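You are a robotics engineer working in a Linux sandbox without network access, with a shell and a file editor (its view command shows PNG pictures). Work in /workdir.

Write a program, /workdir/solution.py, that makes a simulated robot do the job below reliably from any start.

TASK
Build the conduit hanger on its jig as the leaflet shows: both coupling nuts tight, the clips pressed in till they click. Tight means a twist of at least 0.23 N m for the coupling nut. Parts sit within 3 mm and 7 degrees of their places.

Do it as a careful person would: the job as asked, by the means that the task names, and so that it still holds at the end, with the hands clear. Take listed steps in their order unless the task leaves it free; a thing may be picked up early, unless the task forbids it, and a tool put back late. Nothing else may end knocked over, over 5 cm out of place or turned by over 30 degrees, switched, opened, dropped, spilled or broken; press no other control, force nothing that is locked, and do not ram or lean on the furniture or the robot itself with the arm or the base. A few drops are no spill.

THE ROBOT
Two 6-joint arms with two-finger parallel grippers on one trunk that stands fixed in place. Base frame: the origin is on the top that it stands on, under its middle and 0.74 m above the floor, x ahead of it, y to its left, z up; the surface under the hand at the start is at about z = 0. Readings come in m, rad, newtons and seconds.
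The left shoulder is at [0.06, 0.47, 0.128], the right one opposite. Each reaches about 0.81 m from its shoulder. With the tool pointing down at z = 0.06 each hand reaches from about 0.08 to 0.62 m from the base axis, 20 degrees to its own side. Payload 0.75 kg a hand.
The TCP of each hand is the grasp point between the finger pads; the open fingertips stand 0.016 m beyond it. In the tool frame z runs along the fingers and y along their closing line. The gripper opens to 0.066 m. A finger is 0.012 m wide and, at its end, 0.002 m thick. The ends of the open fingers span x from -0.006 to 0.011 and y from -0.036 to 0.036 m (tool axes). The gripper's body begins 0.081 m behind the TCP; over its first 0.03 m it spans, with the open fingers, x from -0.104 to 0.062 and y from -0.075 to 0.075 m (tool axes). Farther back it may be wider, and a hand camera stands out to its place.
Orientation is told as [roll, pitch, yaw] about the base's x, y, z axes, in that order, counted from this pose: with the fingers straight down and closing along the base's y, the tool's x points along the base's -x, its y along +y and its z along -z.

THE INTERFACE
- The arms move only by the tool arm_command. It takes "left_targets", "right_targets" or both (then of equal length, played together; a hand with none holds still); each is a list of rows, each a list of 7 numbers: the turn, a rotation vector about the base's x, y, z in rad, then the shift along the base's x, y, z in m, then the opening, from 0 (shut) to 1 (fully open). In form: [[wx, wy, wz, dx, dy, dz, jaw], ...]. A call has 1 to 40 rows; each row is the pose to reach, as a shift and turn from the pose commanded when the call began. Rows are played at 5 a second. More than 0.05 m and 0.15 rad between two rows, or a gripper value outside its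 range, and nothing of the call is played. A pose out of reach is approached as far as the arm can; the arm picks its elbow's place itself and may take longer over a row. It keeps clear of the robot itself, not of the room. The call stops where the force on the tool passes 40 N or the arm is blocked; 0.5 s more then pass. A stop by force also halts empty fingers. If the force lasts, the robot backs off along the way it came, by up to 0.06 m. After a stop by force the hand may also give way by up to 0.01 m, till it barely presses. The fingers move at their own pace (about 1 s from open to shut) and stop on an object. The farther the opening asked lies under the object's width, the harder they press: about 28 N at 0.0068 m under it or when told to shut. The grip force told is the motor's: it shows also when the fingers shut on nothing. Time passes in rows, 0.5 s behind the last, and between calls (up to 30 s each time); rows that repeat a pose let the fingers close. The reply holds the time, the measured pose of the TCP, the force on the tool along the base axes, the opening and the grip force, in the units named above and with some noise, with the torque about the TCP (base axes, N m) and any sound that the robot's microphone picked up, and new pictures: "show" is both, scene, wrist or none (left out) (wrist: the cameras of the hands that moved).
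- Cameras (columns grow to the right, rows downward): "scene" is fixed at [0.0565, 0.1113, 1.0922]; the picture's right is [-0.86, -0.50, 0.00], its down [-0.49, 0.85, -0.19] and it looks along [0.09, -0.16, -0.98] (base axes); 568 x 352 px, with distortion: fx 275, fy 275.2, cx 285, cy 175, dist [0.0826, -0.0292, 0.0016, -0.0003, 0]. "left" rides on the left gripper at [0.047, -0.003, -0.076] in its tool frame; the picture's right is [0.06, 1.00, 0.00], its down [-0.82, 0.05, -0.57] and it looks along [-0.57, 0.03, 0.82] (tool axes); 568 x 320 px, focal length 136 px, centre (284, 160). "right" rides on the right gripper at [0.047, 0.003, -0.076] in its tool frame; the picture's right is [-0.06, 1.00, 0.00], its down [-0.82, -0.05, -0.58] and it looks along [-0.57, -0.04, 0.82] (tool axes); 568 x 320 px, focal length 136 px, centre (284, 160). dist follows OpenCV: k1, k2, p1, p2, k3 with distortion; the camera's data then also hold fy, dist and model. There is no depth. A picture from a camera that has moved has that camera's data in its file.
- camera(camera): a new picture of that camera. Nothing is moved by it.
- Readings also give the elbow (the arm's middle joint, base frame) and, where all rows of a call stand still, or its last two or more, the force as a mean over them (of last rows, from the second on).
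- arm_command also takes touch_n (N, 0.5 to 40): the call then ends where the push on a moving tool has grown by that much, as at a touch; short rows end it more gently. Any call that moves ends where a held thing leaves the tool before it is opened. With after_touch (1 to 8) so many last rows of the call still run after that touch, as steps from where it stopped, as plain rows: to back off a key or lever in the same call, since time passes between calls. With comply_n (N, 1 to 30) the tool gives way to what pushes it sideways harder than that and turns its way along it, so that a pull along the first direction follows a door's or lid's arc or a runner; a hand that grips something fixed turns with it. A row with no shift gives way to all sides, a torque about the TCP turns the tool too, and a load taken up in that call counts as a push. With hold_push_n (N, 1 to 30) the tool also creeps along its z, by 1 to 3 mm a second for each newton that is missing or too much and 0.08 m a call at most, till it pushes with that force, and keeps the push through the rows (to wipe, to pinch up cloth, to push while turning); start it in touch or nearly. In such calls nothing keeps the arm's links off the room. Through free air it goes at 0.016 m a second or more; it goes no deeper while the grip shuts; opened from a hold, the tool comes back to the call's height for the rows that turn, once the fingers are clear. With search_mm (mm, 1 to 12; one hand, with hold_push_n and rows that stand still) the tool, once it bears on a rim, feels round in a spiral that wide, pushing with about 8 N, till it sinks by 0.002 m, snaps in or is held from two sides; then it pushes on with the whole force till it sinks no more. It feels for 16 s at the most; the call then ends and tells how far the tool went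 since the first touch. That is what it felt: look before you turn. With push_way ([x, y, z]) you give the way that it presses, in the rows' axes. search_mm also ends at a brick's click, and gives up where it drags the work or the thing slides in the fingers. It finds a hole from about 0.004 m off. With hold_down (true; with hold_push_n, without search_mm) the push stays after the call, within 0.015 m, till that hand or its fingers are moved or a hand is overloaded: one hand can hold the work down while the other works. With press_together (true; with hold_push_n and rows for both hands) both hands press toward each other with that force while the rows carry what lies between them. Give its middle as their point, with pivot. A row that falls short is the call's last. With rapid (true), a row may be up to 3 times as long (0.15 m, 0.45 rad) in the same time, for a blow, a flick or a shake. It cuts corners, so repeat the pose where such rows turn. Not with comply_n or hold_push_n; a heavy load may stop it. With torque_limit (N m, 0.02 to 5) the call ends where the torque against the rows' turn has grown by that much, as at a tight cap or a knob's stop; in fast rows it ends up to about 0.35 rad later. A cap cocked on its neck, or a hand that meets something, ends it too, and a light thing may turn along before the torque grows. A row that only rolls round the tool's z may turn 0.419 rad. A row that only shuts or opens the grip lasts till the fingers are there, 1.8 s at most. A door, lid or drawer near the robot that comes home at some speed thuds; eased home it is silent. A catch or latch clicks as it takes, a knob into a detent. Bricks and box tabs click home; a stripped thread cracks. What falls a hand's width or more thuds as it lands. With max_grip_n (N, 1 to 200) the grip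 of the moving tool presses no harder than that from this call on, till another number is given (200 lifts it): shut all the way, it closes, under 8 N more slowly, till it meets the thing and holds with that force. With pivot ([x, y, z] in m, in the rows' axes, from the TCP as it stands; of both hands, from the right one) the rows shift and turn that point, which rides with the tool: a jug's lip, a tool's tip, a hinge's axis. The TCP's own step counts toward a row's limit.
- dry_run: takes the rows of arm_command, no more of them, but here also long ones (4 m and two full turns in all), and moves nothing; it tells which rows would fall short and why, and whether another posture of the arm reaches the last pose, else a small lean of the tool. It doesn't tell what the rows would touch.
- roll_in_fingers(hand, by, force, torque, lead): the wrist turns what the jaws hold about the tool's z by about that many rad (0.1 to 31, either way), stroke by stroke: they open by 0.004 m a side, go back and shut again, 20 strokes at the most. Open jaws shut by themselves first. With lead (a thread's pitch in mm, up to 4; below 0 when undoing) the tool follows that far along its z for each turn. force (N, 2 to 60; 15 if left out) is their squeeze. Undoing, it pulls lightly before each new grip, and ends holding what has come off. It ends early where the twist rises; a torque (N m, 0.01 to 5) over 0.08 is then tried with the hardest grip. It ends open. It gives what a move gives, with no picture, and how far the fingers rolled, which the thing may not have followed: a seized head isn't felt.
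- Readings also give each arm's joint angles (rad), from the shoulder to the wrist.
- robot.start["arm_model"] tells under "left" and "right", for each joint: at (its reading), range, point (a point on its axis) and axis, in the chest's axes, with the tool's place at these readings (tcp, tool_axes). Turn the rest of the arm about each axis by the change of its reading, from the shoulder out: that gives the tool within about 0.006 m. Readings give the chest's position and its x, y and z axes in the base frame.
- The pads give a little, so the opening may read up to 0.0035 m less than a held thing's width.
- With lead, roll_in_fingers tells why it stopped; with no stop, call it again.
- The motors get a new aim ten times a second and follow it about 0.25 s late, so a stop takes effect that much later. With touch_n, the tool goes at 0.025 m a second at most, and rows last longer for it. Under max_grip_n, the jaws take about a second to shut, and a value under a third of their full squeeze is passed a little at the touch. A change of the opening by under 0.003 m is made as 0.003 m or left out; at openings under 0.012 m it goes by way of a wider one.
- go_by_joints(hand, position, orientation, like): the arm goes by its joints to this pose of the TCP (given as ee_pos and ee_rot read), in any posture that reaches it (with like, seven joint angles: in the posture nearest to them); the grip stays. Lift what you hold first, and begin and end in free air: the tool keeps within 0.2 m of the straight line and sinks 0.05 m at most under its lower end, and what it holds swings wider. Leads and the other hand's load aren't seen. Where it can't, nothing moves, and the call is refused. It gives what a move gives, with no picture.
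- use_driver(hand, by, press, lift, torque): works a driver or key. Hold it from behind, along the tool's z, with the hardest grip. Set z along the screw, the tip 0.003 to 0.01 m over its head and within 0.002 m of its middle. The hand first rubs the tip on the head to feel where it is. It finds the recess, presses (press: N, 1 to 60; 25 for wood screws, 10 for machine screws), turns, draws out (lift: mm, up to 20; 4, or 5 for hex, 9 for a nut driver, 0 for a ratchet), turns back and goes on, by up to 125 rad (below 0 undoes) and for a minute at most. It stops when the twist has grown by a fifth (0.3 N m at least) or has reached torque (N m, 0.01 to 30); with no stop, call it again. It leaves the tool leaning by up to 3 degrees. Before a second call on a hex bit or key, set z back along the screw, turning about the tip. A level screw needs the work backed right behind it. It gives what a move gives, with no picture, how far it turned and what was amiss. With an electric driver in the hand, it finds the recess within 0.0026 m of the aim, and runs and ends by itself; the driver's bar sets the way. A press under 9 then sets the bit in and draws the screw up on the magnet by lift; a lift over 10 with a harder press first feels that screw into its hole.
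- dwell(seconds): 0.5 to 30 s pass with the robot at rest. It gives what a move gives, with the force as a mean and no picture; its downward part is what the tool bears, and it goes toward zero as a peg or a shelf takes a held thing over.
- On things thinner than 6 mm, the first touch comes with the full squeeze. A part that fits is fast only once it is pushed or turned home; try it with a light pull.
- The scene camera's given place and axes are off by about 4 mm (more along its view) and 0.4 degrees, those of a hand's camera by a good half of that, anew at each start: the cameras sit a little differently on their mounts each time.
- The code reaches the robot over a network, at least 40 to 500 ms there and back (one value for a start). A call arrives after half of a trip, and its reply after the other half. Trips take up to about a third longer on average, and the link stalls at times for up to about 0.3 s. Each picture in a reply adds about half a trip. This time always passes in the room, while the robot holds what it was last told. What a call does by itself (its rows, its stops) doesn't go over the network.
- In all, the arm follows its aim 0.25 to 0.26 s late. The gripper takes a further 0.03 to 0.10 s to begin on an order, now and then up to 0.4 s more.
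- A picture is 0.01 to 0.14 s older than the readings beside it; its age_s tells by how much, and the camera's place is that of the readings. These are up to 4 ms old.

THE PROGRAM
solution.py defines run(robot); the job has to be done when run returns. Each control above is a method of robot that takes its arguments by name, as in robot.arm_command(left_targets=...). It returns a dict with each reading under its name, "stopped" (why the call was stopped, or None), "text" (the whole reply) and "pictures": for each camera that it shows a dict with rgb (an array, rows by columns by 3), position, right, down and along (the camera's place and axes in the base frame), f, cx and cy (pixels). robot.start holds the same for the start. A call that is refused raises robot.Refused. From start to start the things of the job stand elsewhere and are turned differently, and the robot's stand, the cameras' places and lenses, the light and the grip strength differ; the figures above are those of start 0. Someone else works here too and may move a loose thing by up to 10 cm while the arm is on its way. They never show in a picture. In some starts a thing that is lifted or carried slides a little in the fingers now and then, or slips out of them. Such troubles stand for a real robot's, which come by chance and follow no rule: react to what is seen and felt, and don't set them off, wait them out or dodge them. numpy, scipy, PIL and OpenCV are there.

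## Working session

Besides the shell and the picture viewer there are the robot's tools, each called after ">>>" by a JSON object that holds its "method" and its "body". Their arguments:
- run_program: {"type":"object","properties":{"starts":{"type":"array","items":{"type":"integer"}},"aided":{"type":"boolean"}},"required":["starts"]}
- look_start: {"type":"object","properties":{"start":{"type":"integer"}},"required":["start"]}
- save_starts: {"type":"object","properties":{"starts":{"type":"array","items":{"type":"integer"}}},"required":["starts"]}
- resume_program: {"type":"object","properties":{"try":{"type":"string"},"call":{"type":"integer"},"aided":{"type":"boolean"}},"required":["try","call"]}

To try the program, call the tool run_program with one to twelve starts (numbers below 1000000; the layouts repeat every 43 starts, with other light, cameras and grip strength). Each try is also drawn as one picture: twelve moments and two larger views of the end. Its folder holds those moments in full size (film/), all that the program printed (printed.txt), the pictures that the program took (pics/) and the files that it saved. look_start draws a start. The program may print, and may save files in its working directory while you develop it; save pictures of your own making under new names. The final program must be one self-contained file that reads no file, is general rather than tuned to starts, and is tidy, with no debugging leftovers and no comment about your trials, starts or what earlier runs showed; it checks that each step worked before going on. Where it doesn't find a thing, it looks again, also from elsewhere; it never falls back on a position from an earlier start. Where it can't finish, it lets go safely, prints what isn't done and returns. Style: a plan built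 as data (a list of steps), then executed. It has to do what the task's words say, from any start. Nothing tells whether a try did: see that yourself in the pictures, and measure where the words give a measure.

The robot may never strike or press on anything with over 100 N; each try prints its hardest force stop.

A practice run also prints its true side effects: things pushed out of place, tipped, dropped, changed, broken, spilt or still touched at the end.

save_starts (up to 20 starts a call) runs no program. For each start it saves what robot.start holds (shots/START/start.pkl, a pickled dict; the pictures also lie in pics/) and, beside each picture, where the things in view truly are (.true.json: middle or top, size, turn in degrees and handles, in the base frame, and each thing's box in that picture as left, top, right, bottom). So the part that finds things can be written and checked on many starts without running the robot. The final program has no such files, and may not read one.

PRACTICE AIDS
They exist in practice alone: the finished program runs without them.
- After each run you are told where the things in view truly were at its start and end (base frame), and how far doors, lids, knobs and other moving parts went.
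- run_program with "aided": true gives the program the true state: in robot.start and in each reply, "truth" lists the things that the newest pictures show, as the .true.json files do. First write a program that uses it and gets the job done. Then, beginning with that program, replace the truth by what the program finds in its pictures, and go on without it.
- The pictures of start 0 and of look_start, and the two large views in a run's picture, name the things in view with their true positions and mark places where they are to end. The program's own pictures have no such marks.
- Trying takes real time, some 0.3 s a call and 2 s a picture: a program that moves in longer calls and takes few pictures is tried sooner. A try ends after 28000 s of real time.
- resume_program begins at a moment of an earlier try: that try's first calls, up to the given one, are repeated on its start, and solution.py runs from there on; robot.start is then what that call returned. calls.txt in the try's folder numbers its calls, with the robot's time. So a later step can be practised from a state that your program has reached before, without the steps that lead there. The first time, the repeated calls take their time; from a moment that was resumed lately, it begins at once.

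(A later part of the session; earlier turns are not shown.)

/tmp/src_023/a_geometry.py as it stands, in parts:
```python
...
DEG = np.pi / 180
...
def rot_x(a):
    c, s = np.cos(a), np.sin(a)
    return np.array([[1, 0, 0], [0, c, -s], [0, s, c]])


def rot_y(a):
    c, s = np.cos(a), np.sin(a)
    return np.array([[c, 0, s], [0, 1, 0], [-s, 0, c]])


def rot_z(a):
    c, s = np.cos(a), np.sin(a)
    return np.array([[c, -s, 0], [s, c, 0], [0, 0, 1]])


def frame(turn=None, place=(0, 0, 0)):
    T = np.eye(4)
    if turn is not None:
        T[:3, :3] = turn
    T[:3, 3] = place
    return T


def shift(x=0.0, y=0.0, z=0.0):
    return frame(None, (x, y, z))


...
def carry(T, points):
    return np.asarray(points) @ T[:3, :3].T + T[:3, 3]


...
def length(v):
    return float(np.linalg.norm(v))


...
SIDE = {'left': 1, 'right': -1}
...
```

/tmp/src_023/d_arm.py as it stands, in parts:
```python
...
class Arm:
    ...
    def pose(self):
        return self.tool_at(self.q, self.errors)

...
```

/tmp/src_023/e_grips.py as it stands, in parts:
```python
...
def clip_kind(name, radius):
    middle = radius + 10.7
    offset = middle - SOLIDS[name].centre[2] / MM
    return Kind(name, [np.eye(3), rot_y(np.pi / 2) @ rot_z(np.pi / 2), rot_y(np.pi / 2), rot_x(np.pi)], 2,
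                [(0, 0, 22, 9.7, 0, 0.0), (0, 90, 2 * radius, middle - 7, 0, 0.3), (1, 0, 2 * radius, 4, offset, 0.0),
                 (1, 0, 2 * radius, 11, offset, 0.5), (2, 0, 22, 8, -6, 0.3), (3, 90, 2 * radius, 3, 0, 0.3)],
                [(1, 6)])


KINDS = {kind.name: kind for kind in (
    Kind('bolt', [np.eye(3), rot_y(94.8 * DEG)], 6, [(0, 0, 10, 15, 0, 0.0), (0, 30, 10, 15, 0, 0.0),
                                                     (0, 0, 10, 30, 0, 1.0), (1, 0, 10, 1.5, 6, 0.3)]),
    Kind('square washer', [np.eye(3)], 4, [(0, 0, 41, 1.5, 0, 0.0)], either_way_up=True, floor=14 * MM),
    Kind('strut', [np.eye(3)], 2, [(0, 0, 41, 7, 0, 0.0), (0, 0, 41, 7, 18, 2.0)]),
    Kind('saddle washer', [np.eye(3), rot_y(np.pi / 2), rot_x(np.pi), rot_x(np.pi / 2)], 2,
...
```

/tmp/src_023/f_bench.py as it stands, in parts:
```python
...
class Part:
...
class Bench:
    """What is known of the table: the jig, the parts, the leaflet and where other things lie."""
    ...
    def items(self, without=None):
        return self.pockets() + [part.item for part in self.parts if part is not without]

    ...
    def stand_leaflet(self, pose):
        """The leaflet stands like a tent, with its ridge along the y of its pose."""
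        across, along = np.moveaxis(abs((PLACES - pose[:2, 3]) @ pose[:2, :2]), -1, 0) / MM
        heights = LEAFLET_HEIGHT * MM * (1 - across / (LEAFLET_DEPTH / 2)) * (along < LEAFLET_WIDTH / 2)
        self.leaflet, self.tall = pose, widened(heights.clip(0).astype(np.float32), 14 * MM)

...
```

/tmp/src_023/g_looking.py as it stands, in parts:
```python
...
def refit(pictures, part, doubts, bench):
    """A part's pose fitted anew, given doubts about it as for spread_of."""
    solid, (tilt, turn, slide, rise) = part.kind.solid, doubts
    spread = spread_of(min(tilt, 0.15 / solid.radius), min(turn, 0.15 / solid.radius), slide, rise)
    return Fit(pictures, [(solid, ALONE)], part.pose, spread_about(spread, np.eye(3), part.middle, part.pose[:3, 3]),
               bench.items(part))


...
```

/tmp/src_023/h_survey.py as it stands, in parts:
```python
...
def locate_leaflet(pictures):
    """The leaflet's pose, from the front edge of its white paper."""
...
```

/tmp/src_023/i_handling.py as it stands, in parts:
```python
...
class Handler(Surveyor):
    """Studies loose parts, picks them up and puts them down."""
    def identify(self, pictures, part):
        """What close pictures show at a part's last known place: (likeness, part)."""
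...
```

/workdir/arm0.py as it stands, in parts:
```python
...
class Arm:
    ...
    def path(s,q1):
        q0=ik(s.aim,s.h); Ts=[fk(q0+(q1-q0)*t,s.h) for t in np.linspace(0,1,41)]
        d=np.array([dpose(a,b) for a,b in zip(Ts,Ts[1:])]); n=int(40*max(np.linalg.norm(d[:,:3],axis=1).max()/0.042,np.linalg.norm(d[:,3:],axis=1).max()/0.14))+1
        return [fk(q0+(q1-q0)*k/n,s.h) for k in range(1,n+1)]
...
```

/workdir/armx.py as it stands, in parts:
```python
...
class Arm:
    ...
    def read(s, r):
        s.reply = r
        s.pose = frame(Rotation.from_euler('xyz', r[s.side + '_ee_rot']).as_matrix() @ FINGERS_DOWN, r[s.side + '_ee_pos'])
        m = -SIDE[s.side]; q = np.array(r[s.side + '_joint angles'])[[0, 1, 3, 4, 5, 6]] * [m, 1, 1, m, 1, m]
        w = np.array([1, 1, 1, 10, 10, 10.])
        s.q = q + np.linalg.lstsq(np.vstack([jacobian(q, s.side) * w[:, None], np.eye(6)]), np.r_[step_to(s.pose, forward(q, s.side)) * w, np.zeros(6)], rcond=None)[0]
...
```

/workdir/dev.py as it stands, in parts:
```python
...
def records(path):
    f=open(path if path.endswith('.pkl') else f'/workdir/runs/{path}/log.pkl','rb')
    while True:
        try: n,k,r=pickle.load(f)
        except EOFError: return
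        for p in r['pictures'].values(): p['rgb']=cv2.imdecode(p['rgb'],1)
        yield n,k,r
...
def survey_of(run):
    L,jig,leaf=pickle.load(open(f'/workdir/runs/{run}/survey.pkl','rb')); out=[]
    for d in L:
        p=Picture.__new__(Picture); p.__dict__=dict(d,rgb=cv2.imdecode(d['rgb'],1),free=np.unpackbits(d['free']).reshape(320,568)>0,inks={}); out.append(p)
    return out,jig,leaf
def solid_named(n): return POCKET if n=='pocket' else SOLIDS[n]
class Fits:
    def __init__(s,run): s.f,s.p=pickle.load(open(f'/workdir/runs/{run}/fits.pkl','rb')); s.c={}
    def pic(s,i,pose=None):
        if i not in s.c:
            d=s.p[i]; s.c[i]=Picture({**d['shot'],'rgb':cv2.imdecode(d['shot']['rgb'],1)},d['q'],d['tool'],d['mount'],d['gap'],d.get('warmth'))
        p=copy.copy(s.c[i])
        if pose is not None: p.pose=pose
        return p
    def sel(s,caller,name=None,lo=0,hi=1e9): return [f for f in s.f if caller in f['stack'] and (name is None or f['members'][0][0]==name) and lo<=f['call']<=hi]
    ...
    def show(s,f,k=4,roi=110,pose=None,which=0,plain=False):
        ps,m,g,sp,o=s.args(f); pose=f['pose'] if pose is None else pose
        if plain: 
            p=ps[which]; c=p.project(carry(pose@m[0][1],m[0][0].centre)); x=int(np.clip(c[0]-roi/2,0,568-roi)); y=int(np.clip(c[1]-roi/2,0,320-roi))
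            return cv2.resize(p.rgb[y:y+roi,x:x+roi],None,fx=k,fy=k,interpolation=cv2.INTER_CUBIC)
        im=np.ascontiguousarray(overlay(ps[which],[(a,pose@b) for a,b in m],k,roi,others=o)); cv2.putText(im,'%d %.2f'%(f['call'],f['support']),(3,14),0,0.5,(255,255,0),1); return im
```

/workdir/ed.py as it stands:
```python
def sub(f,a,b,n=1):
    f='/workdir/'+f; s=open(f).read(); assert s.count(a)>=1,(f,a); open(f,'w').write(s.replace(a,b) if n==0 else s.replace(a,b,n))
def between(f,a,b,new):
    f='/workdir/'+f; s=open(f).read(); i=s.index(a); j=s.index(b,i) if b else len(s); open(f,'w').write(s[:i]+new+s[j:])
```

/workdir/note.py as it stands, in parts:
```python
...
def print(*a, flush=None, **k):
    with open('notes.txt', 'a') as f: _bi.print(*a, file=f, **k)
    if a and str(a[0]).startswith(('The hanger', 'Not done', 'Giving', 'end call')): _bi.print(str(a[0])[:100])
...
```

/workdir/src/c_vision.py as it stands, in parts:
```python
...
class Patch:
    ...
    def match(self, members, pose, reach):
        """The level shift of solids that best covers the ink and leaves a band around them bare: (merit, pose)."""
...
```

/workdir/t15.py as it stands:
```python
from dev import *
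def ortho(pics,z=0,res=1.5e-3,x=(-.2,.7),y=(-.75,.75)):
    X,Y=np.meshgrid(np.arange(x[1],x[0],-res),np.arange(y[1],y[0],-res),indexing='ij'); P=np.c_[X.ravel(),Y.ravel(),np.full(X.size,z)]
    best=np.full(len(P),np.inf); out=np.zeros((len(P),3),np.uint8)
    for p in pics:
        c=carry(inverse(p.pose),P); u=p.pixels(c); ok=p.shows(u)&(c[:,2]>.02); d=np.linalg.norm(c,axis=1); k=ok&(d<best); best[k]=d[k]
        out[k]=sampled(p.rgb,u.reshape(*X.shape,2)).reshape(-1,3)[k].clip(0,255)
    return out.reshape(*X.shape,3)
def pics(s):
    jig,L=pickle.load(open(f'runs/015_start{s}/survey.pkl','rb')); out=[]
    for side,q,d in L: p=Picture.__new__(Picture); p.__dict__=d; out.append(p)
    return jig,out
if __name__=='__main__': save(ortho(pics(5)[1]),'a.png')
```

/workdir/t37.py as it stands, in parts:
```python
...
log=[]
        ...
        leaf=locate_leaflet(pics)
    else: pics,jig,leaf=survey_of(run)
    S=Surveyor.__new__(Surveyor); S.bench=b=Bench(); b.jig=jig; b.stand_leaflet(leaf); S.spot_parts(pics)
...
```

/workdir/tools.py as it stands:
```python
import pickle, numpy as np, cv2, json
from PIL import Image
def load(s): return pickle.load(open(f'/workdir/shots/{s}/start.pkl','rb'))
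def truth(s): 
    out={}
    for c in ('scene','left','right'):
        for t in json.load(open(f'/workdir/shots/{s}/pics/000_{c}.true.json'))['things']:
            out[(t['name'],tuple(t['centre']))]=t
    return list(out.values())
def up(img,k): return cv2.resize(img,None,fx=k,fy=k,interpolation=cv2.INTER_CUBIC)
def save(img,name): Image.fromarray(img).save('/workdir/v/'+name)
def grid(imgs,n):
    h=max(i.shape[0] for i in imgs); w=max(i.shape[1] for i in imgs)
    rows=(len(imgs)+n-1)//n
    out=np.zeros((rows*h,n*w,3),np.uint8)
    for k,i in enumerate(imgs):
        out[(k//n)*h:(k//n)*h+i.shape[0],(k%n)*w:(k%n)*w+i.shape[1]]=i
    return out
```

View /workdir/v/a.png

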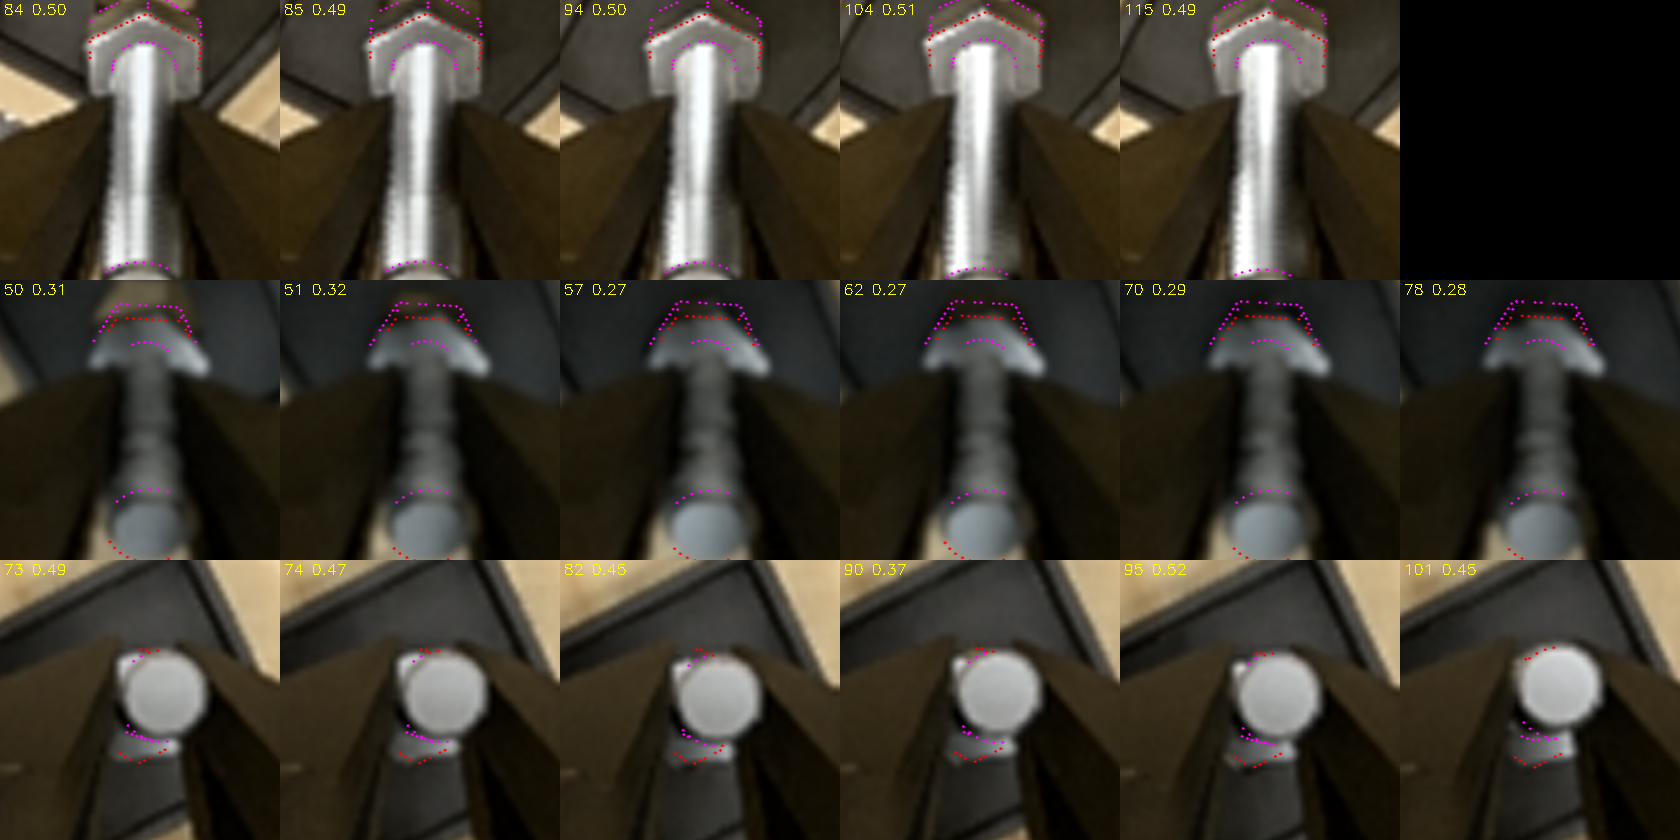

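```bash
cd /workdir && cat t38.py; python - <<'E'
import re,glob,collections
H=collections.defaultdict(lambda:([],[]))
for f in sorted(glob.glob('/workdir/runs/02[23]*/notes.txt')+glob.glob('/workdir/runs/022*/printed.txt')):
    for p in open(f).read().split('\n== step ')[1:]:
        kind=re.match(r'\d+ ([a-z ]+) call',p).group(1)
        i=p.rfind(' final ')
        hs=[float(x) for x in re.findall(r'lower (-?[\d.]+) aimed',p[i:])] if i>0 else []
        if hs: H[kind][0].append(hs[-1]); H[kind][1].extend(hs[:-1])
for k,(a,b) in H.items(): print(k,'\n in ',sorted(a),'\n out',sorted(b))
E
```

```text
"""offline check of identify: true places, and spanner/holder places as decoys"""
import dev
from dev import *
dev.VERBOSE=False
rng=np.random.default_rng(0)
for run in sys.argv[1:]:
    F=Fits(run); pics,jig,leaf=survey_of(run); G={}
    for f in F.sel('identify'):
        G.setdefault(f['call'],[]).append(f)
    T=truth(int(run.split('start')[1])%43); sp=[t for t in T if t['name']=='spanner'][0]; out=[]; dec=[]
    for call,L in G.items():
        f=max(L[-3:],key=lambda f:f['support']); ps=[F.pic(*x) for x in f['pics']]; name=f['members'][0][0]
        H=Handler.__new__(Handler); H.bench=b=Bench(); b.jig=jig; b.stand_leaflet(leaf); b.parts=[Part(KINDS[n],P) for n,P in f['others'] if n!='pocket']
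        k=KINDS[name]; p=Part(k,shift(*rng.normal(size=2)*2e-3)@f['pose']); 
        if name!='square washer': p.pose=shift(z=-p.bottom)@p.pose
        l,q=H.identify(ps,p); out.append('%s %.2f z%.0f'%(name[:2]+name[-1],l,q.bottom*1e3))
        b.parts.append(q)
        for e in (-1,1):
            c=carry(frame(rot_z(sp['yaw']*DEG),sp['centre']),np.array([e*(sp['size'][0]/2-.015),0,0]) if sp['size'][0]>sp['size'][1] else np.array([0,e*(sp['size'][1]/2-.015),0]))
            if length(c-p.middle)<.09:
                l,q=H.identify(ps,Part(KINDS['coupling nut'],frame(None,[*c[:2],0])@KINDS['coupling nut'].rests[1])); dec.append('%s %.2f'%(q.kind.name[:2],l))
    print(run,'; '.join(out),'\n   decoys',dec,flush=True)
bolt 
 in  [-2.5, -2.0, -1.7, -1.4, -0.5, -0.5, -0.4, -0.4, -0.4, -0.2, 0.0, -0.0, 0.1, 0.1, 0.4, 0.9, 1.0, 1.1, 1.2, 2.3, 2.6, 2.7, 3.3, 3.4, 3.4, 3.5, 3.5] 
 out [3.6, 4.0, 4.1, 4.2, 4.2, 4.4, 4.4, 4.4, 4.5, 4.6, 4.8, 4.9, 4.9, 4.9, 5.0, 5.1, 5.3, 5.3, 5.4, 5.4, 6.0, 6.1, 6.3, 6.6]
square washer 
 in  [-3.5, -2.9, -2.8, -2.8, -2.6, -2.5, -2.5, -2.5, -2.4, -2.4, -2.3, -2.3, -2.0, -1.9, -1.9, -1.9, -1.5, -1.4, -1.1, -1.1, -0.9, -0.9, -0.7, -0.2, 0.1, 1.4] 
 out []
strut 
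 in  [-0.1, 0.1, 0.2, 0.2, 0.3, 0.3, 0.4, 0.4, 0.5, 0.5, 1.2, 2.1] 
 out []
saddle washer 
 in  [-1.8, -1.2, -1.2, -1.2, -0.8, -0.7, -0.7, -0.7, -0.7, -0.6, -0.6, -0.5, -0.5, -0.4, -0.4, -0.3, -0.3, -0.3, -0.2, -0.2, -0.1, 0.1, 0.3, 0.5] 
 out []
coupling nut 
 in  [-2.6, -1.3, -1.0, -1.0, -0.9, -0.6, -0.4, -0.4, -0.2, -0.2, -0.1, -0.1, -0.1, -0.1, -0.0, 0.0, 0.3, 0.4, 0.5, 0.5, 0.7, 0.8, 1.4] 
 out []
small clip 
 in  [-0.5, -0.5, -0.2, -0.2, 0.1, 0.3, 0.3, 0.4, 0.4, 0.4, 0.5, 0.5, 0.6, 0.7, 0.7, 0.9, 1.2, 1.2, 1.2, 1.5, 1.8, 2.2] 
 out [5.4, 5.5, 5.6, 5.8, 5.8, 6.0, 6.0, 6.1, 6.7, 6.7, 6.9, 7.2, 7.4, 7.5, 7.5, 8.1]
large clip 
 in  [-1.8, -1.4, -1.3, -1.2, -1.1, -1.1, -1.1, -1.0, -0.8, -0.8, -0.7, -0.5, -0.5, -0.5, -0.4, -0.4, -0.3, -0.3, 0.0, 0.5, 1.2, 3.3, 6.0] 
 out [3.8, 4.0, 4.5, 4.7, 4.9, 5.4, 5.4, 5.6, 5.6, 5.6, 5.6, 5.9, 6.0, 6.2, 6.5, 6.7]
```

```bash
cd /workdir && cat > t45.py <<'E'
"""offline identify of shiny parts against the truth"""
import dev
from dev import *
dev.VERBOSE=False
rng=np.random.default_rng(0); N={'bolt':'hex bolt','coupling nut':'coupling nut'}
for run in sys.argv[1:]:
    F=Fits(run); pics,jig,leaf=survey_of(run); G={}
    for f in F.sel('identify'):
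        if f['members'][0][0] in N: G.setdefault(f['call'],[]).append(f)
    T=truth(int(run.split('start')[1])%43); sp=[t for t in T if t['name']=='spanner']
    for call,L in G.items():
        f=max(L[-3:],key=lambda f:f['support']); ps=[F.pic(*x) for x in f['pics']]; name=f['members'][0][0]
        H=Handler.__new__(Handler); H.bench=b=Bench(); b.jig=jig; b.stand_leaflet(leaf); b.parts=[Part(KINDS[n],P) for n,P in f['others'] if n!='pocket']
        k=KINDS[name]; p=Part(k,shift(*rng.normal(size=2)*2e-3)@f['pose']); p.pose=shift(z=-p.bottom)@p.pose
        l,q=H.identify(ps,p); t=min([t for t in T if t['name'] in N.values()],key=lambda t:length(t['centre']-q.middle))
        yaw=lambda P: np.degrees(np.arctan2(P[1,0],P[0,0]))
        print(run,call,name,'->',q.kind.name,'%.2f'%l,'true',t['name'],(q.middle-t['centre'])*1e3,'yaw err old %.0f new %.0f'%tuple((yaw(P)-t['yaw']+30)%60-30 for P in (f['pose'],q.pose)) if t['name']=='hex bolt' else '',flush=True)
        b.parts.append(q)
        for s in sp:
          for e in (-1,1):
            c=carry(frame(rot_z(s['yaw']*DEG),s['centre']),np.array([e*(s['size'][0]/2-.015),0,0]) if s['size'][0]>s['size'][1] else np.array([0,e*(s['size'][1]/2-.015),0]))
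            if length(c-p.middle)<.12:
                l,q=H.identify(ps,Part(KINDS['coupling nut'],frame(None,[*c[:2],0])@KINDS['coupling nut'].rests[1])); print('     decoy %s %.2f'%(q.kind.name[:2],l))
E
ls runs/*/fits.pkl; python t45.py 023_start52 023_start53 023_start44 023_start50 > /tmp/o1 & python t45.py 022_start0 022_start3 022_start5 022_start8 > /tmp/o2; wait; cat /tmp/o1 /tmp/o2
```

```text
runs/022_start0/fits.pkl
runs/022_start3/fits.pkl
runs/022_start5/fits.pkl
runs/022_start8/fits.pkl
runs/023_start44/fits.pkl
runs/023_start50/fits.pkl
runs/023_start52/fits.pkl
runs/023_start53/fits.pkl
023_start52 43 bolt -> bolt 1.45 true hex bolt [-7.53  0.14  0.28] yaw err old -1 new -2
023_start52 61 bolt -> bolt 1.21 true hex bolt [-6.26 -0.59 -1.83] yaw err old -0 new 1
023_start52 210 coupling nut -> coupling nut 1.15 true coupling nut [-4.39  2.14 -1.51] 
     decoy co 0.52
023_start52 307 bolt -> coupling nut 1.27 true coupling nut [-1.82  1.89  0.93] 
023_start53 43 bolt -> bolt 0.91 true hex bolt [-4.88  0.17  1.31] yaw err old -6 new -1
023_start53 101 bolt -> bolt 0.92 true hex bolt [-4.46  0.54  3.92] yaw err old -2 new 0
023_start53 308 coupling nut -> coupling nut 1.31 true coupling nut [-1.47 -1.62 -0.91] 
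023_start53 400 coupling nut -> coupling nut 1.40 true coupling nut [-0.2  -1.23 -1.99] 
023_start44 43 bolt -> bolt 1.37 true hex bolt [-2.32 -1.18 -0.14] yaw err old -0 new 1
023_start44 68 bolt -> bolt 1.37 true hex bolt [-2.24 -0.33  0.92] yaw err old -1 new -0
023_start44 281 coupling nut -> coupling nut 1.33 true coupling nut [-4.58 -0.46  1.89] 
023_start44 369 coupling nut -> coupling nut 1.44 true coupling nut [-2.31 -3.45  2.94] 
023_start50 43 bolt -> bolt 1.39 true hex bolt [ 3.01 -5.65 -0.45] yaw err old -3 new -3
023_start50 78 bolt -> bolt 1.15 true hex bolt [ 1.52 -8.58 -0.31] yaw err old -3 new -4
023_start50 277 coupling nut -> coupling nut 1.30 true coupling nut [ 1.26 -6.47 -0.06] 
023_start50 380 coupling nut -> coupling nut 1.29 true coupling nut [-2.23 -8.03 -0.74] 
022_start0 43 bolt -> bolt 1.36 true hex bolt [ 1.67 -5.14 -0.21] yaw err old -1 new -3
022_start0 63 bolt -> bolt 1.43 true hex bolt [ 2.14 -3.55  0.16] yaw err old 0 new -0
022_start0 201 coupling nut -> coupling nut 1.38 true coupling nut [-2.92 -6.4   0.01] 
022_start0 307 coupling nut -> coupling nut 1.39 true coupling nut [-8.34 -4.99 -1.13] 
022_start3 43 bolt -> bolt 1.15 true hex bolt [ 1.67  1.26 -1.  ] yaw err old -3 new 1
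022_start3 62 bolt -> bolt 1.24 true hex bolt [ 1.49  1.08 -1.83] yaw err old 0 new 0
022_start3 227 coupling nut -> coupling nut 1.19 true coupling nut [ 0.58  1.53 -1.34] 
022_start3 241 coupling nut -> coupling nut 0.97 true coupling nut [-13.6   72.66  -1.18] 
022_start3 381 coupling nut -> coupling nut 1.47 true coupling nut [ 0.9   1.49 -1.02] 
022_start3 397 coupling nut -> coupling nut 1.34 true coupling nut [1.35 1.51 6.03] 
022_start5 43 bolt -> bolt 1.32 true hex bolt [ 1.4   1.3  -0.22] yaw err old 2 new 1
022_start5 63 bolt -> bolt 0.95 true hex bolt [-0.28  3.26 -0.97] yaw err old -1 new -1
022_start5 72 bolt -> bolt 1.02 true hex bolt [-0.15  3.67 -0.06] yaw err old 0 new 1
022_start8 43 bolt -> bolt 1.29 true hex bolt [-2.27  0.75 -1.17] yaw err old -1 new -2
022_start8 66 bolt -> bolt 1.00 true hex bolt [-1.58  0.62 -2.18] yaw err old 4 new 4
022_start8 237 coupling nut -> coupling nut 1.31 true coupling nut [-2.24  1.01 -0.14] 
022_start8 240 coupling nut -> coupling nut 1.24 true coupling nut [-1.43  0.74 -0.23] 
022_start8 254 coupling nut -> coupling nut 1.12 true coupling nut [-30.82 187.11  -0.99] 
022_start8 268 coupling nut -> coupling nut 1.11 true coupling nut [-29.88 184.88   6.74] 
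022_start8 367 coupling nut -> coupling nut 1.16 true coupling nut [-1.83  0.88  1.32] 
022_start8 381 coupling nut -> coupling nut 0.98 true coupling nut [-117.07  -23.47    7.97] 
```

```bash
cd /workdir && python - <<'E'
from ed import *
sub('dev.py','''inks={}); out.append(p)
    return out,jig,leaf''','''inks={}); out.append(p)
    for half in (out[:10],out[10:]):
        W=None
        for p in [half[1]]+half:
            c=p.rgb[:170:2,::2][p.free[:170:2,::2]]+8.; c=c[c[:,1]>=.5*np.percentile(c[:,1],80)]; w=np.log(c[:,0]/c[:,2]); W=np.median(w) if W is None else W
            p.wood=np.median(c[(w>W-.15)&(w<W+.28)],0).astype(np.float32)
    return out,jig,leaf''')
sub('t37.py',"else: pics,jig,leaf=survey_of(run)","else: pics,jig,leaf=survey_of(run); leaf=locate_leaflet(pics); print(log[-1],end=' ')")
E
python t37.py 023_start44 023_start45 023_start47 023_start49 023_start50 023_start52 023_start53 > /tmp/o1 2>&1 & python t37.py 023_start54 023_start55 023_start56 022_start0 022_start3 022_start5 022_start8 015_start14 015_start23 015_start30 > /tmp/o2 2>&1; wait; cat /tmp/o1 /tmp/o2 | sed 's/np.float64//g;s/array//g'
```

```text
('leaflet 0.39', ([642.,  60.], dtype=float32), (-18.0)) 023_start44 13 13 bad [] true low [(0.83, 'large clip'), (0.85, 'small clip'), (0.95, 'large clip')] false high [(0.46, 'bolt', 431, -167, 7), (0.31, 'strut', -77, 262, 11)] 10s
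('leaflet 0.44', ([632., -52.], dtype=float32), (-7.499999999999999)) 023_start45 13 13 bad [] true low [(1.06, 'large clip'), (1.07, 'strut'), (1.08, 'small clip')] false high [(0.66, 'coupling nut', 280, -56, 9), (0.36, 'strut', 421, -163, 10)] 14s
('leaflet 0.43', ([642.,  52.], dtype=float32), (-7.499999999999999)) 023_start47 13 13 bad [] true low [(0.76, 'large clip'), (0.83, 'coupling nut'), (0.92, 'large clip')] false high [(0.35, 'strut', -79, -4, 10), (0.32, 'strut', -74, 263, 11)] 14s
('leaflet 0.37', ([ 588., -138.], dtype=float32), (6.0)) 023_start49 13 13 bad [] true low [(0.79, 'small clip'), (0.93, 'coupling nut'), (0.95, 'square washer')] false high [(0.64, 'bolt', 225, -202, 35), (0.43, 'coupling nut', 243, 23, 9)] 15s
('leaflet 0.44', ([624.,  18.], dtype=float32), (-3.0)) 023_start50 13 13 bad [] true low [(0.82, 'small clip'), (1.07, 'large clip'), (1.11, 'large clip')] false high [(0.63, 'coupling nut', 265, -76, 9), (0.47, 'bolt', 429, -205, 7)] 14s
('leaflet 0.40', ([564.,  92.], dtype=float32), (6.0)) 023_start52 13 13 bad [] true low [(0.8, 'large clip'), (0.91, 'small clip'), (1.0, 'small clip')] false high [(0.52, 'coupling nut', 220, -93, 36), (0.41, 'strut', 112, -670, 13)] 14s
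('leaflet 0.43', ([ 608., -198.], dtype=float32), (-3.0)) 023_start53 13 13 bad [] true low [(0.77, 'small clip'), (0.91, 'bolt'), (1.03, 'saddle washer')] false high [(0.52, 'bolt', 33, -590, 7), (0.37, 'bolt', 451, -442, 7)] 14s
('leaflet 0.42', ([ 568., -108.], dtype=float32), (0.0)) 023_start54 13 13 bad [] true low [(0.91, 'large clip'), (1.06, 'small clip'), (1.08, 'coupling nut')] false high [(0.71, 'bolt', 233, -111, 35), (0.54, 'coupling nut', 327, 136, 15)] 11s
('leaflet 0.43', ([ 582., -128.], dtype=float32), (6.0)) 023_start55 13 13 bad [] true low [(0.99, 'saddle washer'), (1.15, 'coupling nut'), (1.16, 'large clip')] false high [(0.57, 'coupling nut', 235, -158, 37), (0.48, 'bolt', 337, 76, 7)] 15s
('leaflet 0.43', ([624.,  28.], dtype=float32), (4.5)) 023_start56 13 13 bad [] true low [(0.88, 'large clip'), (0.94, 'strut'), (1.1, 'bolt')] false high [(0.53, 'bolt', 279, -155, 35), (0.52, 'strut', 71, 670, 12)] 14s
('leaflet 0.38', ([606.,  78.], dtype=float32), (-4.5)) 022_start0 13 13 bad [] true low [(0.98, 'coupling nut'), (1.01, 'large clip'), (1.01, 'large clip')] false high [(0.66, 'coupling nut', 286, -92, 8), (0.42, 'strut', 43, -671, 11)] 14s
('leaflet 0.37', ([614.,  14.], dtype=float32), (-6.0)) 022_start3 13 13 bad [] true low [(1.05, 'small clip'), (1.15, 'bolt'), (1.18, 'small clip')] false high [(0.47, 'strut', 118, 670, 11), (0.47, 'coupling nut', 371, 94, 15)] 15s
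('leaflet 0.39', ([546., -56.], dtype=float32), (4.5)) 022_start5 13 13 bad [] true low [(0.68, 'large clip'), (0.88, 'bolt'), (0.91, 'small clip')] false high [(0.51, 'bolt', 171, -161, 24), (0.39, 'coupling nut', 194, 92, 15)] 15s
('leaflet 0.46', ([642., 116.], dtype=float32), (-4.5)) 022_start8 13 13 bad [] true low [(0.78, 'large clip'), (0.81, 'small clip'), (0.9, 'small clip')] false high [(0.47, 'coupling nut', 241, -651, 8), (0.44, 'bolt', 454, -312, 7)] 15s
Traceback (most recent call last):
  File "/workdir/t37.py", line 11, in <module>
    jig,pics=t15.pics(s)
             ~~~~~~~~^^^
  File "/workdir/t15.py", line 10, in pics
    jig,L=pickle.load(open(f'runs/015_start{s}/survey.pkl','rb')); out=[]
                      ~~~~^^^^^^^^^^^^^^^^^^^^^^^^^^^^^^^^^^^^^^
FileNotFoundError: [Errno 2] No such file or directory: 'runs/015_start14/survey.pkl'
```

```bash
cd /workdir; awk '/== step 8/,/== step 9/' runs/023_start45/notes.txt | cut -c1-330 | head -24; echo; awk '/== step 11/,/== step 12/' runs/023_start55/notes.txt | cut -c1-250 | head -30; echo; awk '/== step 12/,/end call/' runs/023_start54/notes.txt | cut -c1-250 | head -40
```

```text
== step 8 coupling nut call 317 t 807 cpu 92
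 study coupling nut rest 1 0.94 [44 46 46] [-0.2 -0.8 2.4 0.0 0.0 -0.1] [258 -361 8.1] [-1.0 0.7 -0.4]
   truth [ 249 -363    9] 165.0 90 mine [258 -361 8.5]
Trouble with the coupling nut at +125 mm: a pose was out of reach.

== step 8 coupling nut call 323 t 827 cpu 96
 study coupling nut rest 1 1.05 [50 56 56] [0.7 0.0 1.7 -0.0 0.1 -0.1] [259 -361 8.6] [0.5 -0.3 0.1]
   truth [ 249 -363    9] 165.0 90 mine [259 -361 8.6]
 take right pitch 53 w 20  0.36 86 [-1.7 1.5 0.3 -0.2] a1.9 short [-0.7 -0.5 -0.2] push 1 gap 18.4 N 33
  held 0.65 0.65 0.64 #0 88 [0.7 6.9 1.7 1.0 -0.1 -1.0] h0.8 lower 1.8 aimed -2.1 push 1>7 [0.4 -0.6 0.9]
  left 0.50 [-8.7 -0.7 1.4 0.2]
   truth [ 154 -101   15] -61.0 180 mine [159 -99 15]
 take right pitch -0 w 17 final 0.38 77 [-1.0 -0.1 -1.5 -0.1] a2.8 a1.8 short [0.2 -1.5 -0.6] push 2 gap 16.0 N 34
  held 0.67 0.67 0.67 #0 59 [-0.1 6.8 0.7 0.1 -0.0 0.0] seat 0.55 698 [-4.0 -0.5 1.2 0.1]
  held 0.68 0.68 0.70 #0 56 [0.2 11 0.8 0.2 -0.0 0.0] seat 0.51 699 [-3.6 -0.6 1.0 0.4]
h0.3 lower 0.4 aimed -1.5 push 1>9 [0.8 1.5 0.2]
[5.2 0.02 7] h1.2 g16.0 [10.5 0.02 3] h1.5 h0.2 g16.0 [15.7 0.03 5] h0.6 g16.0 [20.9 0.06 4] h0.3 g16.0 [26.2 0.04 9] h0.6 g16.0 [31.4 0.07 4] h0.0 g16.0 {#392 stopped in row 14 (right hand): the torque grew by the amount asked; the commanded pose is now the measured one} [35.0 -0.32 1] 
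h1.8 h0.8 h0.6 g16.3 0.03/16.3 0.33/16.3 0.38/16.3 0.41/16.3 0.47/16.3 
The twist on the coupling nut at +125 mm came to 0.40 N m.
   truth [280 -75  72] -87.0 180 mine [285 -72 72]

== step 9 small clip call 409 t 1024 cpu 101

== step 11 large clip call 577 t 1414 cpu 112
 study large clip rest 1 1.22 [53 53 53] [-1.1 3.7 -1.2 -0.0 -0.0 -0.1] [251 -476 9.2] [1.2 -0.3 -0.6]
   truth [ 246 -478   11] -159.0 90 mine [251 -476 11]
 take right pitch -30 w 38  0.51 168 [-0.6 -0.6 1.2 -1.3] Trouble with the large clip at +25 mm: a pose was out of reach.

== step 11 large clip call 583 t 1434 cpu 114
 study large clip rest 1 1.28 [56 57 57] [-2.1 2.2 -2.4 -0.1 -0.0 -0.1] [251 -476 9.2] [0.6 -0.5 -1.8]
   truth [ 246 -478   11] -159.0 90 mine [251 -476 11]
 take right pitch 0 w 38  0.52 177 [2.1 -0.1 -1.2 -1.6] a1.7 short [0.7 -0.4 0.3] push 3 gap 36.0 N 34
  held 0.60 0.60 0.61 #0 185 [-1.1 23 -1.3 -1.2 -0.2 2.7] h0.8 lower -2.8 aimed -4.0 push 2>11 [4.6 -0.5 -0.7]
  left 0.43 [-0.9 0.5 -2.3 -0.8]
   truth [340 -84  11] 30.0 90 mine [340 -82 11]
 take right pitch 45 w 38  0.60 159 [14 -1.3 1.9 -1.3] a2.1 a1.8 short [1.0 1.5 -0.1] push 2 gap 36.0 N 33
  held 0.72 0.72 0.75 #0 162 [-5.2 10.0 -6.4 1.1 0.0 1.0] h0.2 lower -3.3 aimed -4.1 push 1>3 [-2.4 -0.8 0.3]
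  left 0.54 [-14 0.3 -0.2 -0.5]
   truth [340 -84  20] -151.0 0 mine [341 -83 20]
 take right pitch 0 w 22 final 0.56 134 [5.8 0.5 0.3 -1.0] short [0.0 0.8 -0.5] push 2 gap 21.4 N 33
  held 0.66 0.66 0.67 #0 104 [-4.7 10 1.2 -0.8 -0.1 1.4] seat 0.78 280 [-2.1 0.8 0.6 0.3]
  held 0.65 0.68 0.69 #0 106 [-4.9 18 0.9 -0.5 -0.1 0.9] seat 0.79 302 [-2.0 0.8 1.1 0.5]
h1.6 h2.1 h1.4 h0.6 lower 0.0 aimed -3.0 push 1>8 [-2.3 0.6 1.1]
13 15 14 {#631 heard: snap} 15 click
   truth [230 -74  64] -90.0 0 mine [231 -73 64]

== step 12 small clip call 634 t 1561 cpu 123

== step 12 small clip call 605 t 1441 cpu 124
 study small clip rest 3 0.86 [26 24 24] [-0.4 0.5 5.9 0.1 -0.0 -1.0] [392 -368 16] [3.5 -2.1 0.1]
   truth [ 383 -367   15] -114.0 53 mine [392 -368 17]
 take right pitch -37 w 31  0.28 172 [3.9 -3.3 1.7 -0.2] a4.8 a5.5 {#612 stopped in row 4 (right hand): the force on the tool changed by as much as was asked; the commanded pose now lies on the row's line, as far along as t} Trouble with the small cl

== step 12 small clip call 614 t 1471 cpu 131
 study small clip rest 1 0.86 [22 22 22] [0.6 0.3 -4.1 -0.1 -0.0 0.3] [394 -364 12] [5.4 2.4 -5.4]
   truth [ 390 -366   15] -106.0 53 mine [394 -364 12]
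 take right pitch 53 w 31  0.28 141 [17 2.2 -0.5 0.5] short [-0.4 -1.2 0.3] push 2 gap 29.8 N 33
  held 0.13 0.13 0.21 #0 146 [0.3 -22 1.2 -2.4 0.0 -1.5] h3.2 h1.8 h3.6 h1.9 lower -0.8 aimed -9.5 push 2>8 [-6.3 2.8 1.6]
  left 0.07 [-41 1.5 -1.5 -0.0]
   truth [338  15  11] 179.0 90 mine [340 40 17]
 study small clip rest 0 0.43 [11 12 12] [0.1 -0.0 34 0.1 -0.1 -1.1] [344 25 16] [3.5 -15 -0.5]
 spot small clip 1.22 0.00 [344 16 11]
Trouble with the small clip at +75 mm: no small clip lies where one was seen.

== step 12 small clip call 644 t 1549 cpu 142

== step 12 small clip call 644 t 1549 cpu 142
 study small clip rest 1 1.14 [51 51 51] [-0.6 0.3 2.1 -0.1 0.0 -0.0] [344 16 11] [-0.0 -0.1 0.1]
   truth [338  15  11] 179.0 90 mine [344 16 11]
 take right pitch -37 w 31  0.53 160 [-1.5 -0.1 -0.2 0.1] short [0.2 -0.2 1.0] push 2 gap 29.9 N 33
  held 0.37 0.37 0.37 #0 180 [3.4 -17 1.0 0.1 -0.0 0.2] h2.9 h0.3 lower 1.2 aimed -3.7 push 1>4 [-2.8 0.1 1.9]
  left 0.54 [1.7 -0.2 2.9 0.5]
   truth [335  41  18] 30.0 0 mine [340 43 18]
 take left pitch 15 w 22 final 0.65 133 [7.7 -0.3 -1.0 -0.1] a2.2 short [-0.9 -0.1 1.4] push 2 gap 21.5 N 34
  held 0.59 0.59 0.59 #0 136 [-0.1 -34 1.1 -0.3 0.1 -0.6] seat 0.74 191 [-1.8 -0.5 0.0 0.6]
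  held 0.54 0.56 0.55 #0 137 [0.4 11 -0.9 0.9 -0.0 -1.3] seat 0.71 129 [-3.2 -0.5 0.2 1.0]
h1.0 h1.6 h1.7 h0.8 lower 5.8 aimed -4.2 push 2>12 [-3.0 -0.5 -1.1]
  held 0.62 0.61 0.61 #0 133 [0.7 -27 -1.8 -0.1 -0.1 -0.7] seat 0.71 142 [-1.5 -0.5 -0.1 0.8]
h2.8 h1.5 h0.5 lower 0.5 aimed -3.9 push 2>12 [-0.6 0.9 -1.5]
15 16 16 18 {#691 heard: snap} 14 click
   truth [230 -75  61] 91.0 0 mine [235 -75 62]
The hanger is built.
end call 696 t 1674 cpu 150 MB 200
```

```bash
cd /workdir && cat > t46.py <<'E'
from dev import *
for run in sys.argv[1:]:
    for i,(n,k,r) in enumerate(records(run)):
        if 'out of reach' in r.get('text',''):
            side=[s for s in SIDE if s+'_targets' in k][0]
            print(run,i,n,side,len(k[side+'_targets']),[l[:400] for l in r['text'].split('\n') if 'reach' in l],np.array(r[side+'_joint angles']),r[side+'_ee_pos'],r[side+'_ee_rot'])
E
python t46.py 023_start45 023_start55
```

```text
023_start45 321 arm_command right 32 ["right hand out of reach, approached as far as the arm can: row 27 (row 27: the arm would meet the robot's body; short by 0.005 m and 0.14 rad)"] [ 1.11 -0.31  0.    2.67 -0.67  1.05 -0.83] [0.2238, -0.3825, 0.0535] [-0.059, 0.581, 2.342]
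023_start55 581 arm_command right 7 ["right hand out of reach, approached as far as the arm can: row 4 (row 4: the arm would meet the robot's body; short by 0.007 m and 0.0 rad)"] [ 0.64 -0.22  0.    2.67 -0.64  0.97 -0.88] [0.2421, -0.4577, 0.032] [0.031, 0.543, 1.974]
```

```bash
cd /workdir && cat > t47.py <<'E'
from dev import *
for s in range(43):
    T={}
    for k in (s,s+43):
        if os.path.exists(f'shots/{k}'):
            for t in truth(k): T[(t['name'],tuple(np.round(t['centre'],2)))]=t
    odd=[(t['name'][:5]+t['name'][-4:],t['tilt'],round(t['centre'][2]*1e3),(np.array(t['centre'][:2])*1e3).round().tolist()) for t in T.values() if 'tilt' in t and (min(t['tilt']%90,-t['tilt']%90)>3 or ('clip' in t['name'] and abs(t['centre'][2]-.011)>.002) or ('nut' in t['name'] and t['centre'][2]>.0105) or ('bolt' in t['name'] and t['tilt']>3) or ('saddle' in t['name'] and abs(t['centre'][2]-.008)>.002))]
    if odd: print(s,odd)
E
python t47.py
```

```text
0 [('largeclip', 74, 14, [424.0, -301.0]), ('largeclip', 97, 16, [484.0, -204.0]), ('clip lder', 0, 8, [350.0, -250.0])]
1 [('smallclip', 90, 15, [414.0, -196.0]), ('largeclip', 89, 18, [441.0, -247.0]), ('clip lder', 0, 8, [350.0, -200.0])]
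2 [('clip lder', 0, 8, [350.0, -250.0])]
3 [('clip lder', 0, 8, [350.0, -350.0])]
4 [('smallclip', 80, 16, [451.0, -146.0]), ('largeclip', 90, 15, [418.0, -214.0]), ('clip lder', 0, 8, [350.0, -250.0])]
5 [('clip lder', 0, 8, [265.0, -362.0])]
6 [('clip lder', 0, 8, [300.0, -400.0])]
7 [('smallclip', 68, 14, [411.0, -228.0]), ('clip lder', 0, 8, [350.0, -250.0])]
8 [('smallclip', 88, 18, [466.0, -280.0]), ('clip lder', 0, 8, [350.0, -250.0])]
9 [('clip lder', 0, 8, [300.0, -250.0])]
10 [('clip lder', 0, 8, [350.0, -450.0])]
11 [('smallclip', 53, 15, [383.0, -367.0]), ('clip lder', 0, 8, [300.0, -300.0])]
12 [('clip lder', 0, 8, [300.0, -350.0])]
13 [('clip lder', 0, 8, [350.0, -350.0])]
14 [('largeclip', 89, 18, [488.0, -274.0]), ('clip lder', 0, 8, [350.0, -250.0])]
15 [('largeclip', 99, 16, [470.0, -317.0]), ('clip lder', 0, 8, [350.0, -250.0])]
16 [('clip lder', 0, 8, [350.0, -350.0])]
17 [('smallclip', 53, 15, [461.0, -247.0]), ('clip lder', 0, 8, [350.0, -250.0])]
18 [('smallclip', 84, 17, [352.0, -179.0]), ('clip lder', 0, 8, [250.0, -250.0])]
19 [('largeclip', 91, 18, [372.0, -296.0]), ('clip lder', 0, 8, [300.0, -200.0])]
20 [('clip lder', 0, 8, [288.0, -190.0])]
21 [('clip lder', 0, 8, [350.0, -200.0])]
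22 [('smallclip', 67, 14, [411.0, -356.0]), ('clip lder', 0, 8, [350.0, -350.0])]
23 [('largeclip', 89, 18, [372.0, -412.0]), ('clip lder', 0, 8, [300.0, -350.0])]
24 [('largeclip', 56, 16, [436.0, -342.0]), ('smallclip', 93, 18, [421.0, -292.0]), ('clip lder', 0, 8, [350.0, -250.0])]
25 [('largeclip', 91, 18, [446.0, -339.0]), ('smallclip', 90, 14, [425.0, -257.0]), ('clip lder', 0, 8, [350.0, -250.0])]
26 [('clip lder', 0, 8, [350.0, -350.0])]
27 [('smallclip', 100, 15, [438.0, -115.0]), ('clip lder', 0, 8, [350.0, -200.0])]
28 [('clip lder', 0, 8, [285.0, -187.0])]
29 [('clip lder', 0, 8, [350.0, -350.0])]
30 [('smallclip', 53, 15, [265.0, -164.0]), ('largeclip', 90, 16, [451.0, -199.0]), ('clip lder', 0, 8, [350.0, -250.0])]
31 [('smallclip', 90, 19, [438.0, -264.0]), ('clip lder', 0, 8, [350.0, -350.0])]
32 [('largeclip', 92, 19, [452.0, -217.0]), ('clip lder', 0, 8, [350.0, -250.0])]
33 [('clip lder', 0, 8, [250.0, -250.0])]
34 [('smallclip', 89, 15, [410.0, -268.0]), ('clip lder', 0, 8, [350.0, -250.0])]
35 [('clip lder', 0, 8, [350.0, -350.0])]
36 [('smallclip', 91, 15, [399.0, -330.0]), ('clip lder', 0, 8, [300.0, -350.0])]
37 [('clip lder', 0, 8, [350.0, -150.0])]
38 [('clip lder', 0, 8, [365.0, -323.0])]
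39 [('largeclip', 85, 15, [402.0, -371.0]), ('smallclip', 57, 18, [426.0, -305.0]), ('clip lder', 0, 8, [350.0, -250.0])]
40 [('clip lder', 0, 8, [350.0, -300.0])]
41 [('clip lder', 0, 8, [350.0, -350.0])]
42 [('clip lder', 0, 8, [350.0, -150.0])]
```

```bash
cd /workdir && (python cap.py 023_start54 > /tmp/c54.txt 2>&1 & python cap.py 023_start55 > /tmp/c55.txt 2>&1; wait); tail -2 /tmp/c54.txt; python - <<'E'
from ed import *
sub('src/e_grips.py','rot_y(np.pi / 2), rot_x(np.pi)], 2,\n                [(0, 0, 22','rot_y(np.pi / 2), rot_x(np.pi), rot_x(55 * DEG)], 2,\n                [(0, 0, 22')
E
cat > t48.py <<'E'
"""offline identify of clips"""
import dev
from dev import *
dev.VERBOSE=False
rng=np.random.default_rng(0); ims=[]
for run in sys.argv[1:]:
    F=Fits(run); pics,jig,leaf=survey_of(run); G={}
    for f in F.sel('identify'):
        if 'clip' in f['members'][0][0]: G.setdefault(f['call'],[]).append(f)
    T=truth(int(run.split('start')[1])%43)
    for call,L in G.items():
        f=max(L[-3:],key=lambda f:f['support']); ps=[F.pic(*x) for x in f['pics']]; name=f['members'][0][0]
        H=Handler.__new__(Handler); H.bench=b=Bench(); b.jig=jig; b.stand_leaflet(leaf); b.parts=[Part(KINDS[n],P) for n,P in f['others'] if n!='pocket']
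        k=KINDS[name]; p=Part(k,shift(*rng.normal(size=2)*2e-3)@f['pose']); p.pose=shift(z=-p.bottom)@p.pose
        l,q=H.identify(ps,p); t=min([t for t in T if 'conduit clip' in t['name']],key=lambda t:length(t['centre']-q.middle))
        s=refit(ps,q,(.3,.3,.2,.2),b).support
        print(run,call,name,'%.2f'%l,'support %.2f>%.2f'%(f['support'],s),'tilt true',t['tilt'],'old %.0f new %.0f'%(np.degrees(np.arccos(f['pose'][2,2])),np.degrees(np.arccos(q.pose[2,2]))),(q.middle-t['centre'])*1e3,flush=True)
        if s<.4 or f['support']<.4: ims+=[F.show(f,4,70,pose=q.pose,which=w) for w in (0,1)]
save(grid(ims,6),'a.png')
E
python t48.py 023_start54 023_start50 022_start0 023_start44
```

```text
438 165 696
023_start54 439 small clip 1.28 support 0.59>0.59 tilt true 90 old 90 new 90 [6.19 0.07 0.65]
023_start54 477 large clip 0.96 support 0.38>0.37 tilt true 90 old 90 new 90 [ 6.43 -0.91 -0.45]
023_start54 521 large clip 1.20 support 0.48>0.48 tilt true 90 old 90 new 90 [ 5.88  0.1  -0.14]
023_start54 547 large clip 1.35 support 0.59>0.58 tilt true 90 old 91 new 90 [117.97  -8.63   7.57]
023_start54 608 small clip 1.33 support 0.26>0.55 tilt true 53 old 180 new 55 [6.55 0.49 0.87]
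023_start54 616 small clip 1.31 support 0.22>0.59 tilt true 53 old 86 new 53 [13.79  2.45  0.15]
023_start54 641 small clip 1.28 support 0.12>0.58 tilt true 90 old 11 new 90 [222.87 180.91   0.96]
023_start54 646 small clip 1.15 support 0.51>0.51 tilt true 90 old 90 new 90 [223.02 180.66   0.43]
023_start50 482 small clip 1.21 support 0.51>0.51 tilt true 90 old 90 new 90 [-0.04 -8.12 -0.27]
023_start50 520 large clip 1.07 support 0.41>0.41 tilt true 90 old 90 new 90 [-0.04 -5.22 -0.6 ]
023_start50 561 large clip 1.15 support 0.44>0.44 tilt true 90 old 90 new 90 [-4.39 -4.73  1.1 ]
023_start50 601 small clip 0.89 support 0.34>0.36 tilt true 68 old 69 new 68 [-3.4  -7.93 -1.28]
022_start0 411 small clip 1.33 support 0.55>0.59 tilt true 90 old 90 new 90 [-6.24 -4.91  0.12]
022_start0 445 large clip 1.16 support 0.45>0.53 tilt true 97 old 97 new 96 [-6.46 -7.19 -1.17]
022_start0 482 large clip 1.08 support 0.39>0.43 tilt true 74 old 73 new 73 [-7.6  -6.56 -0.33]
022_start0 642 small clip 1.35 support 0.57>0.60 tilt true 90 old 90 new 90 [-8.73 -4.16  0.28]
023_start44 460 small clip 1.12 support 0.43>0.43 tilt true 90 old 88 new 90 [-3.55 -2.75 -0.27]
023_start44 499 large clip 1.07 support 0.42>0.42 tilt true 89 old 91 new 90 [-2.71 -2.67  1.59]
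023_start44 541 large clip 1.11 support 0.40>0.40 tilt true 90 old 89 new 90 [-2.6  -2.81 -1.14]
023_start44 584 small clip 1.12 support 0.42>0.41 tilt true 90 old 89 new 89 [-2.76 -2.61  0.47]
```

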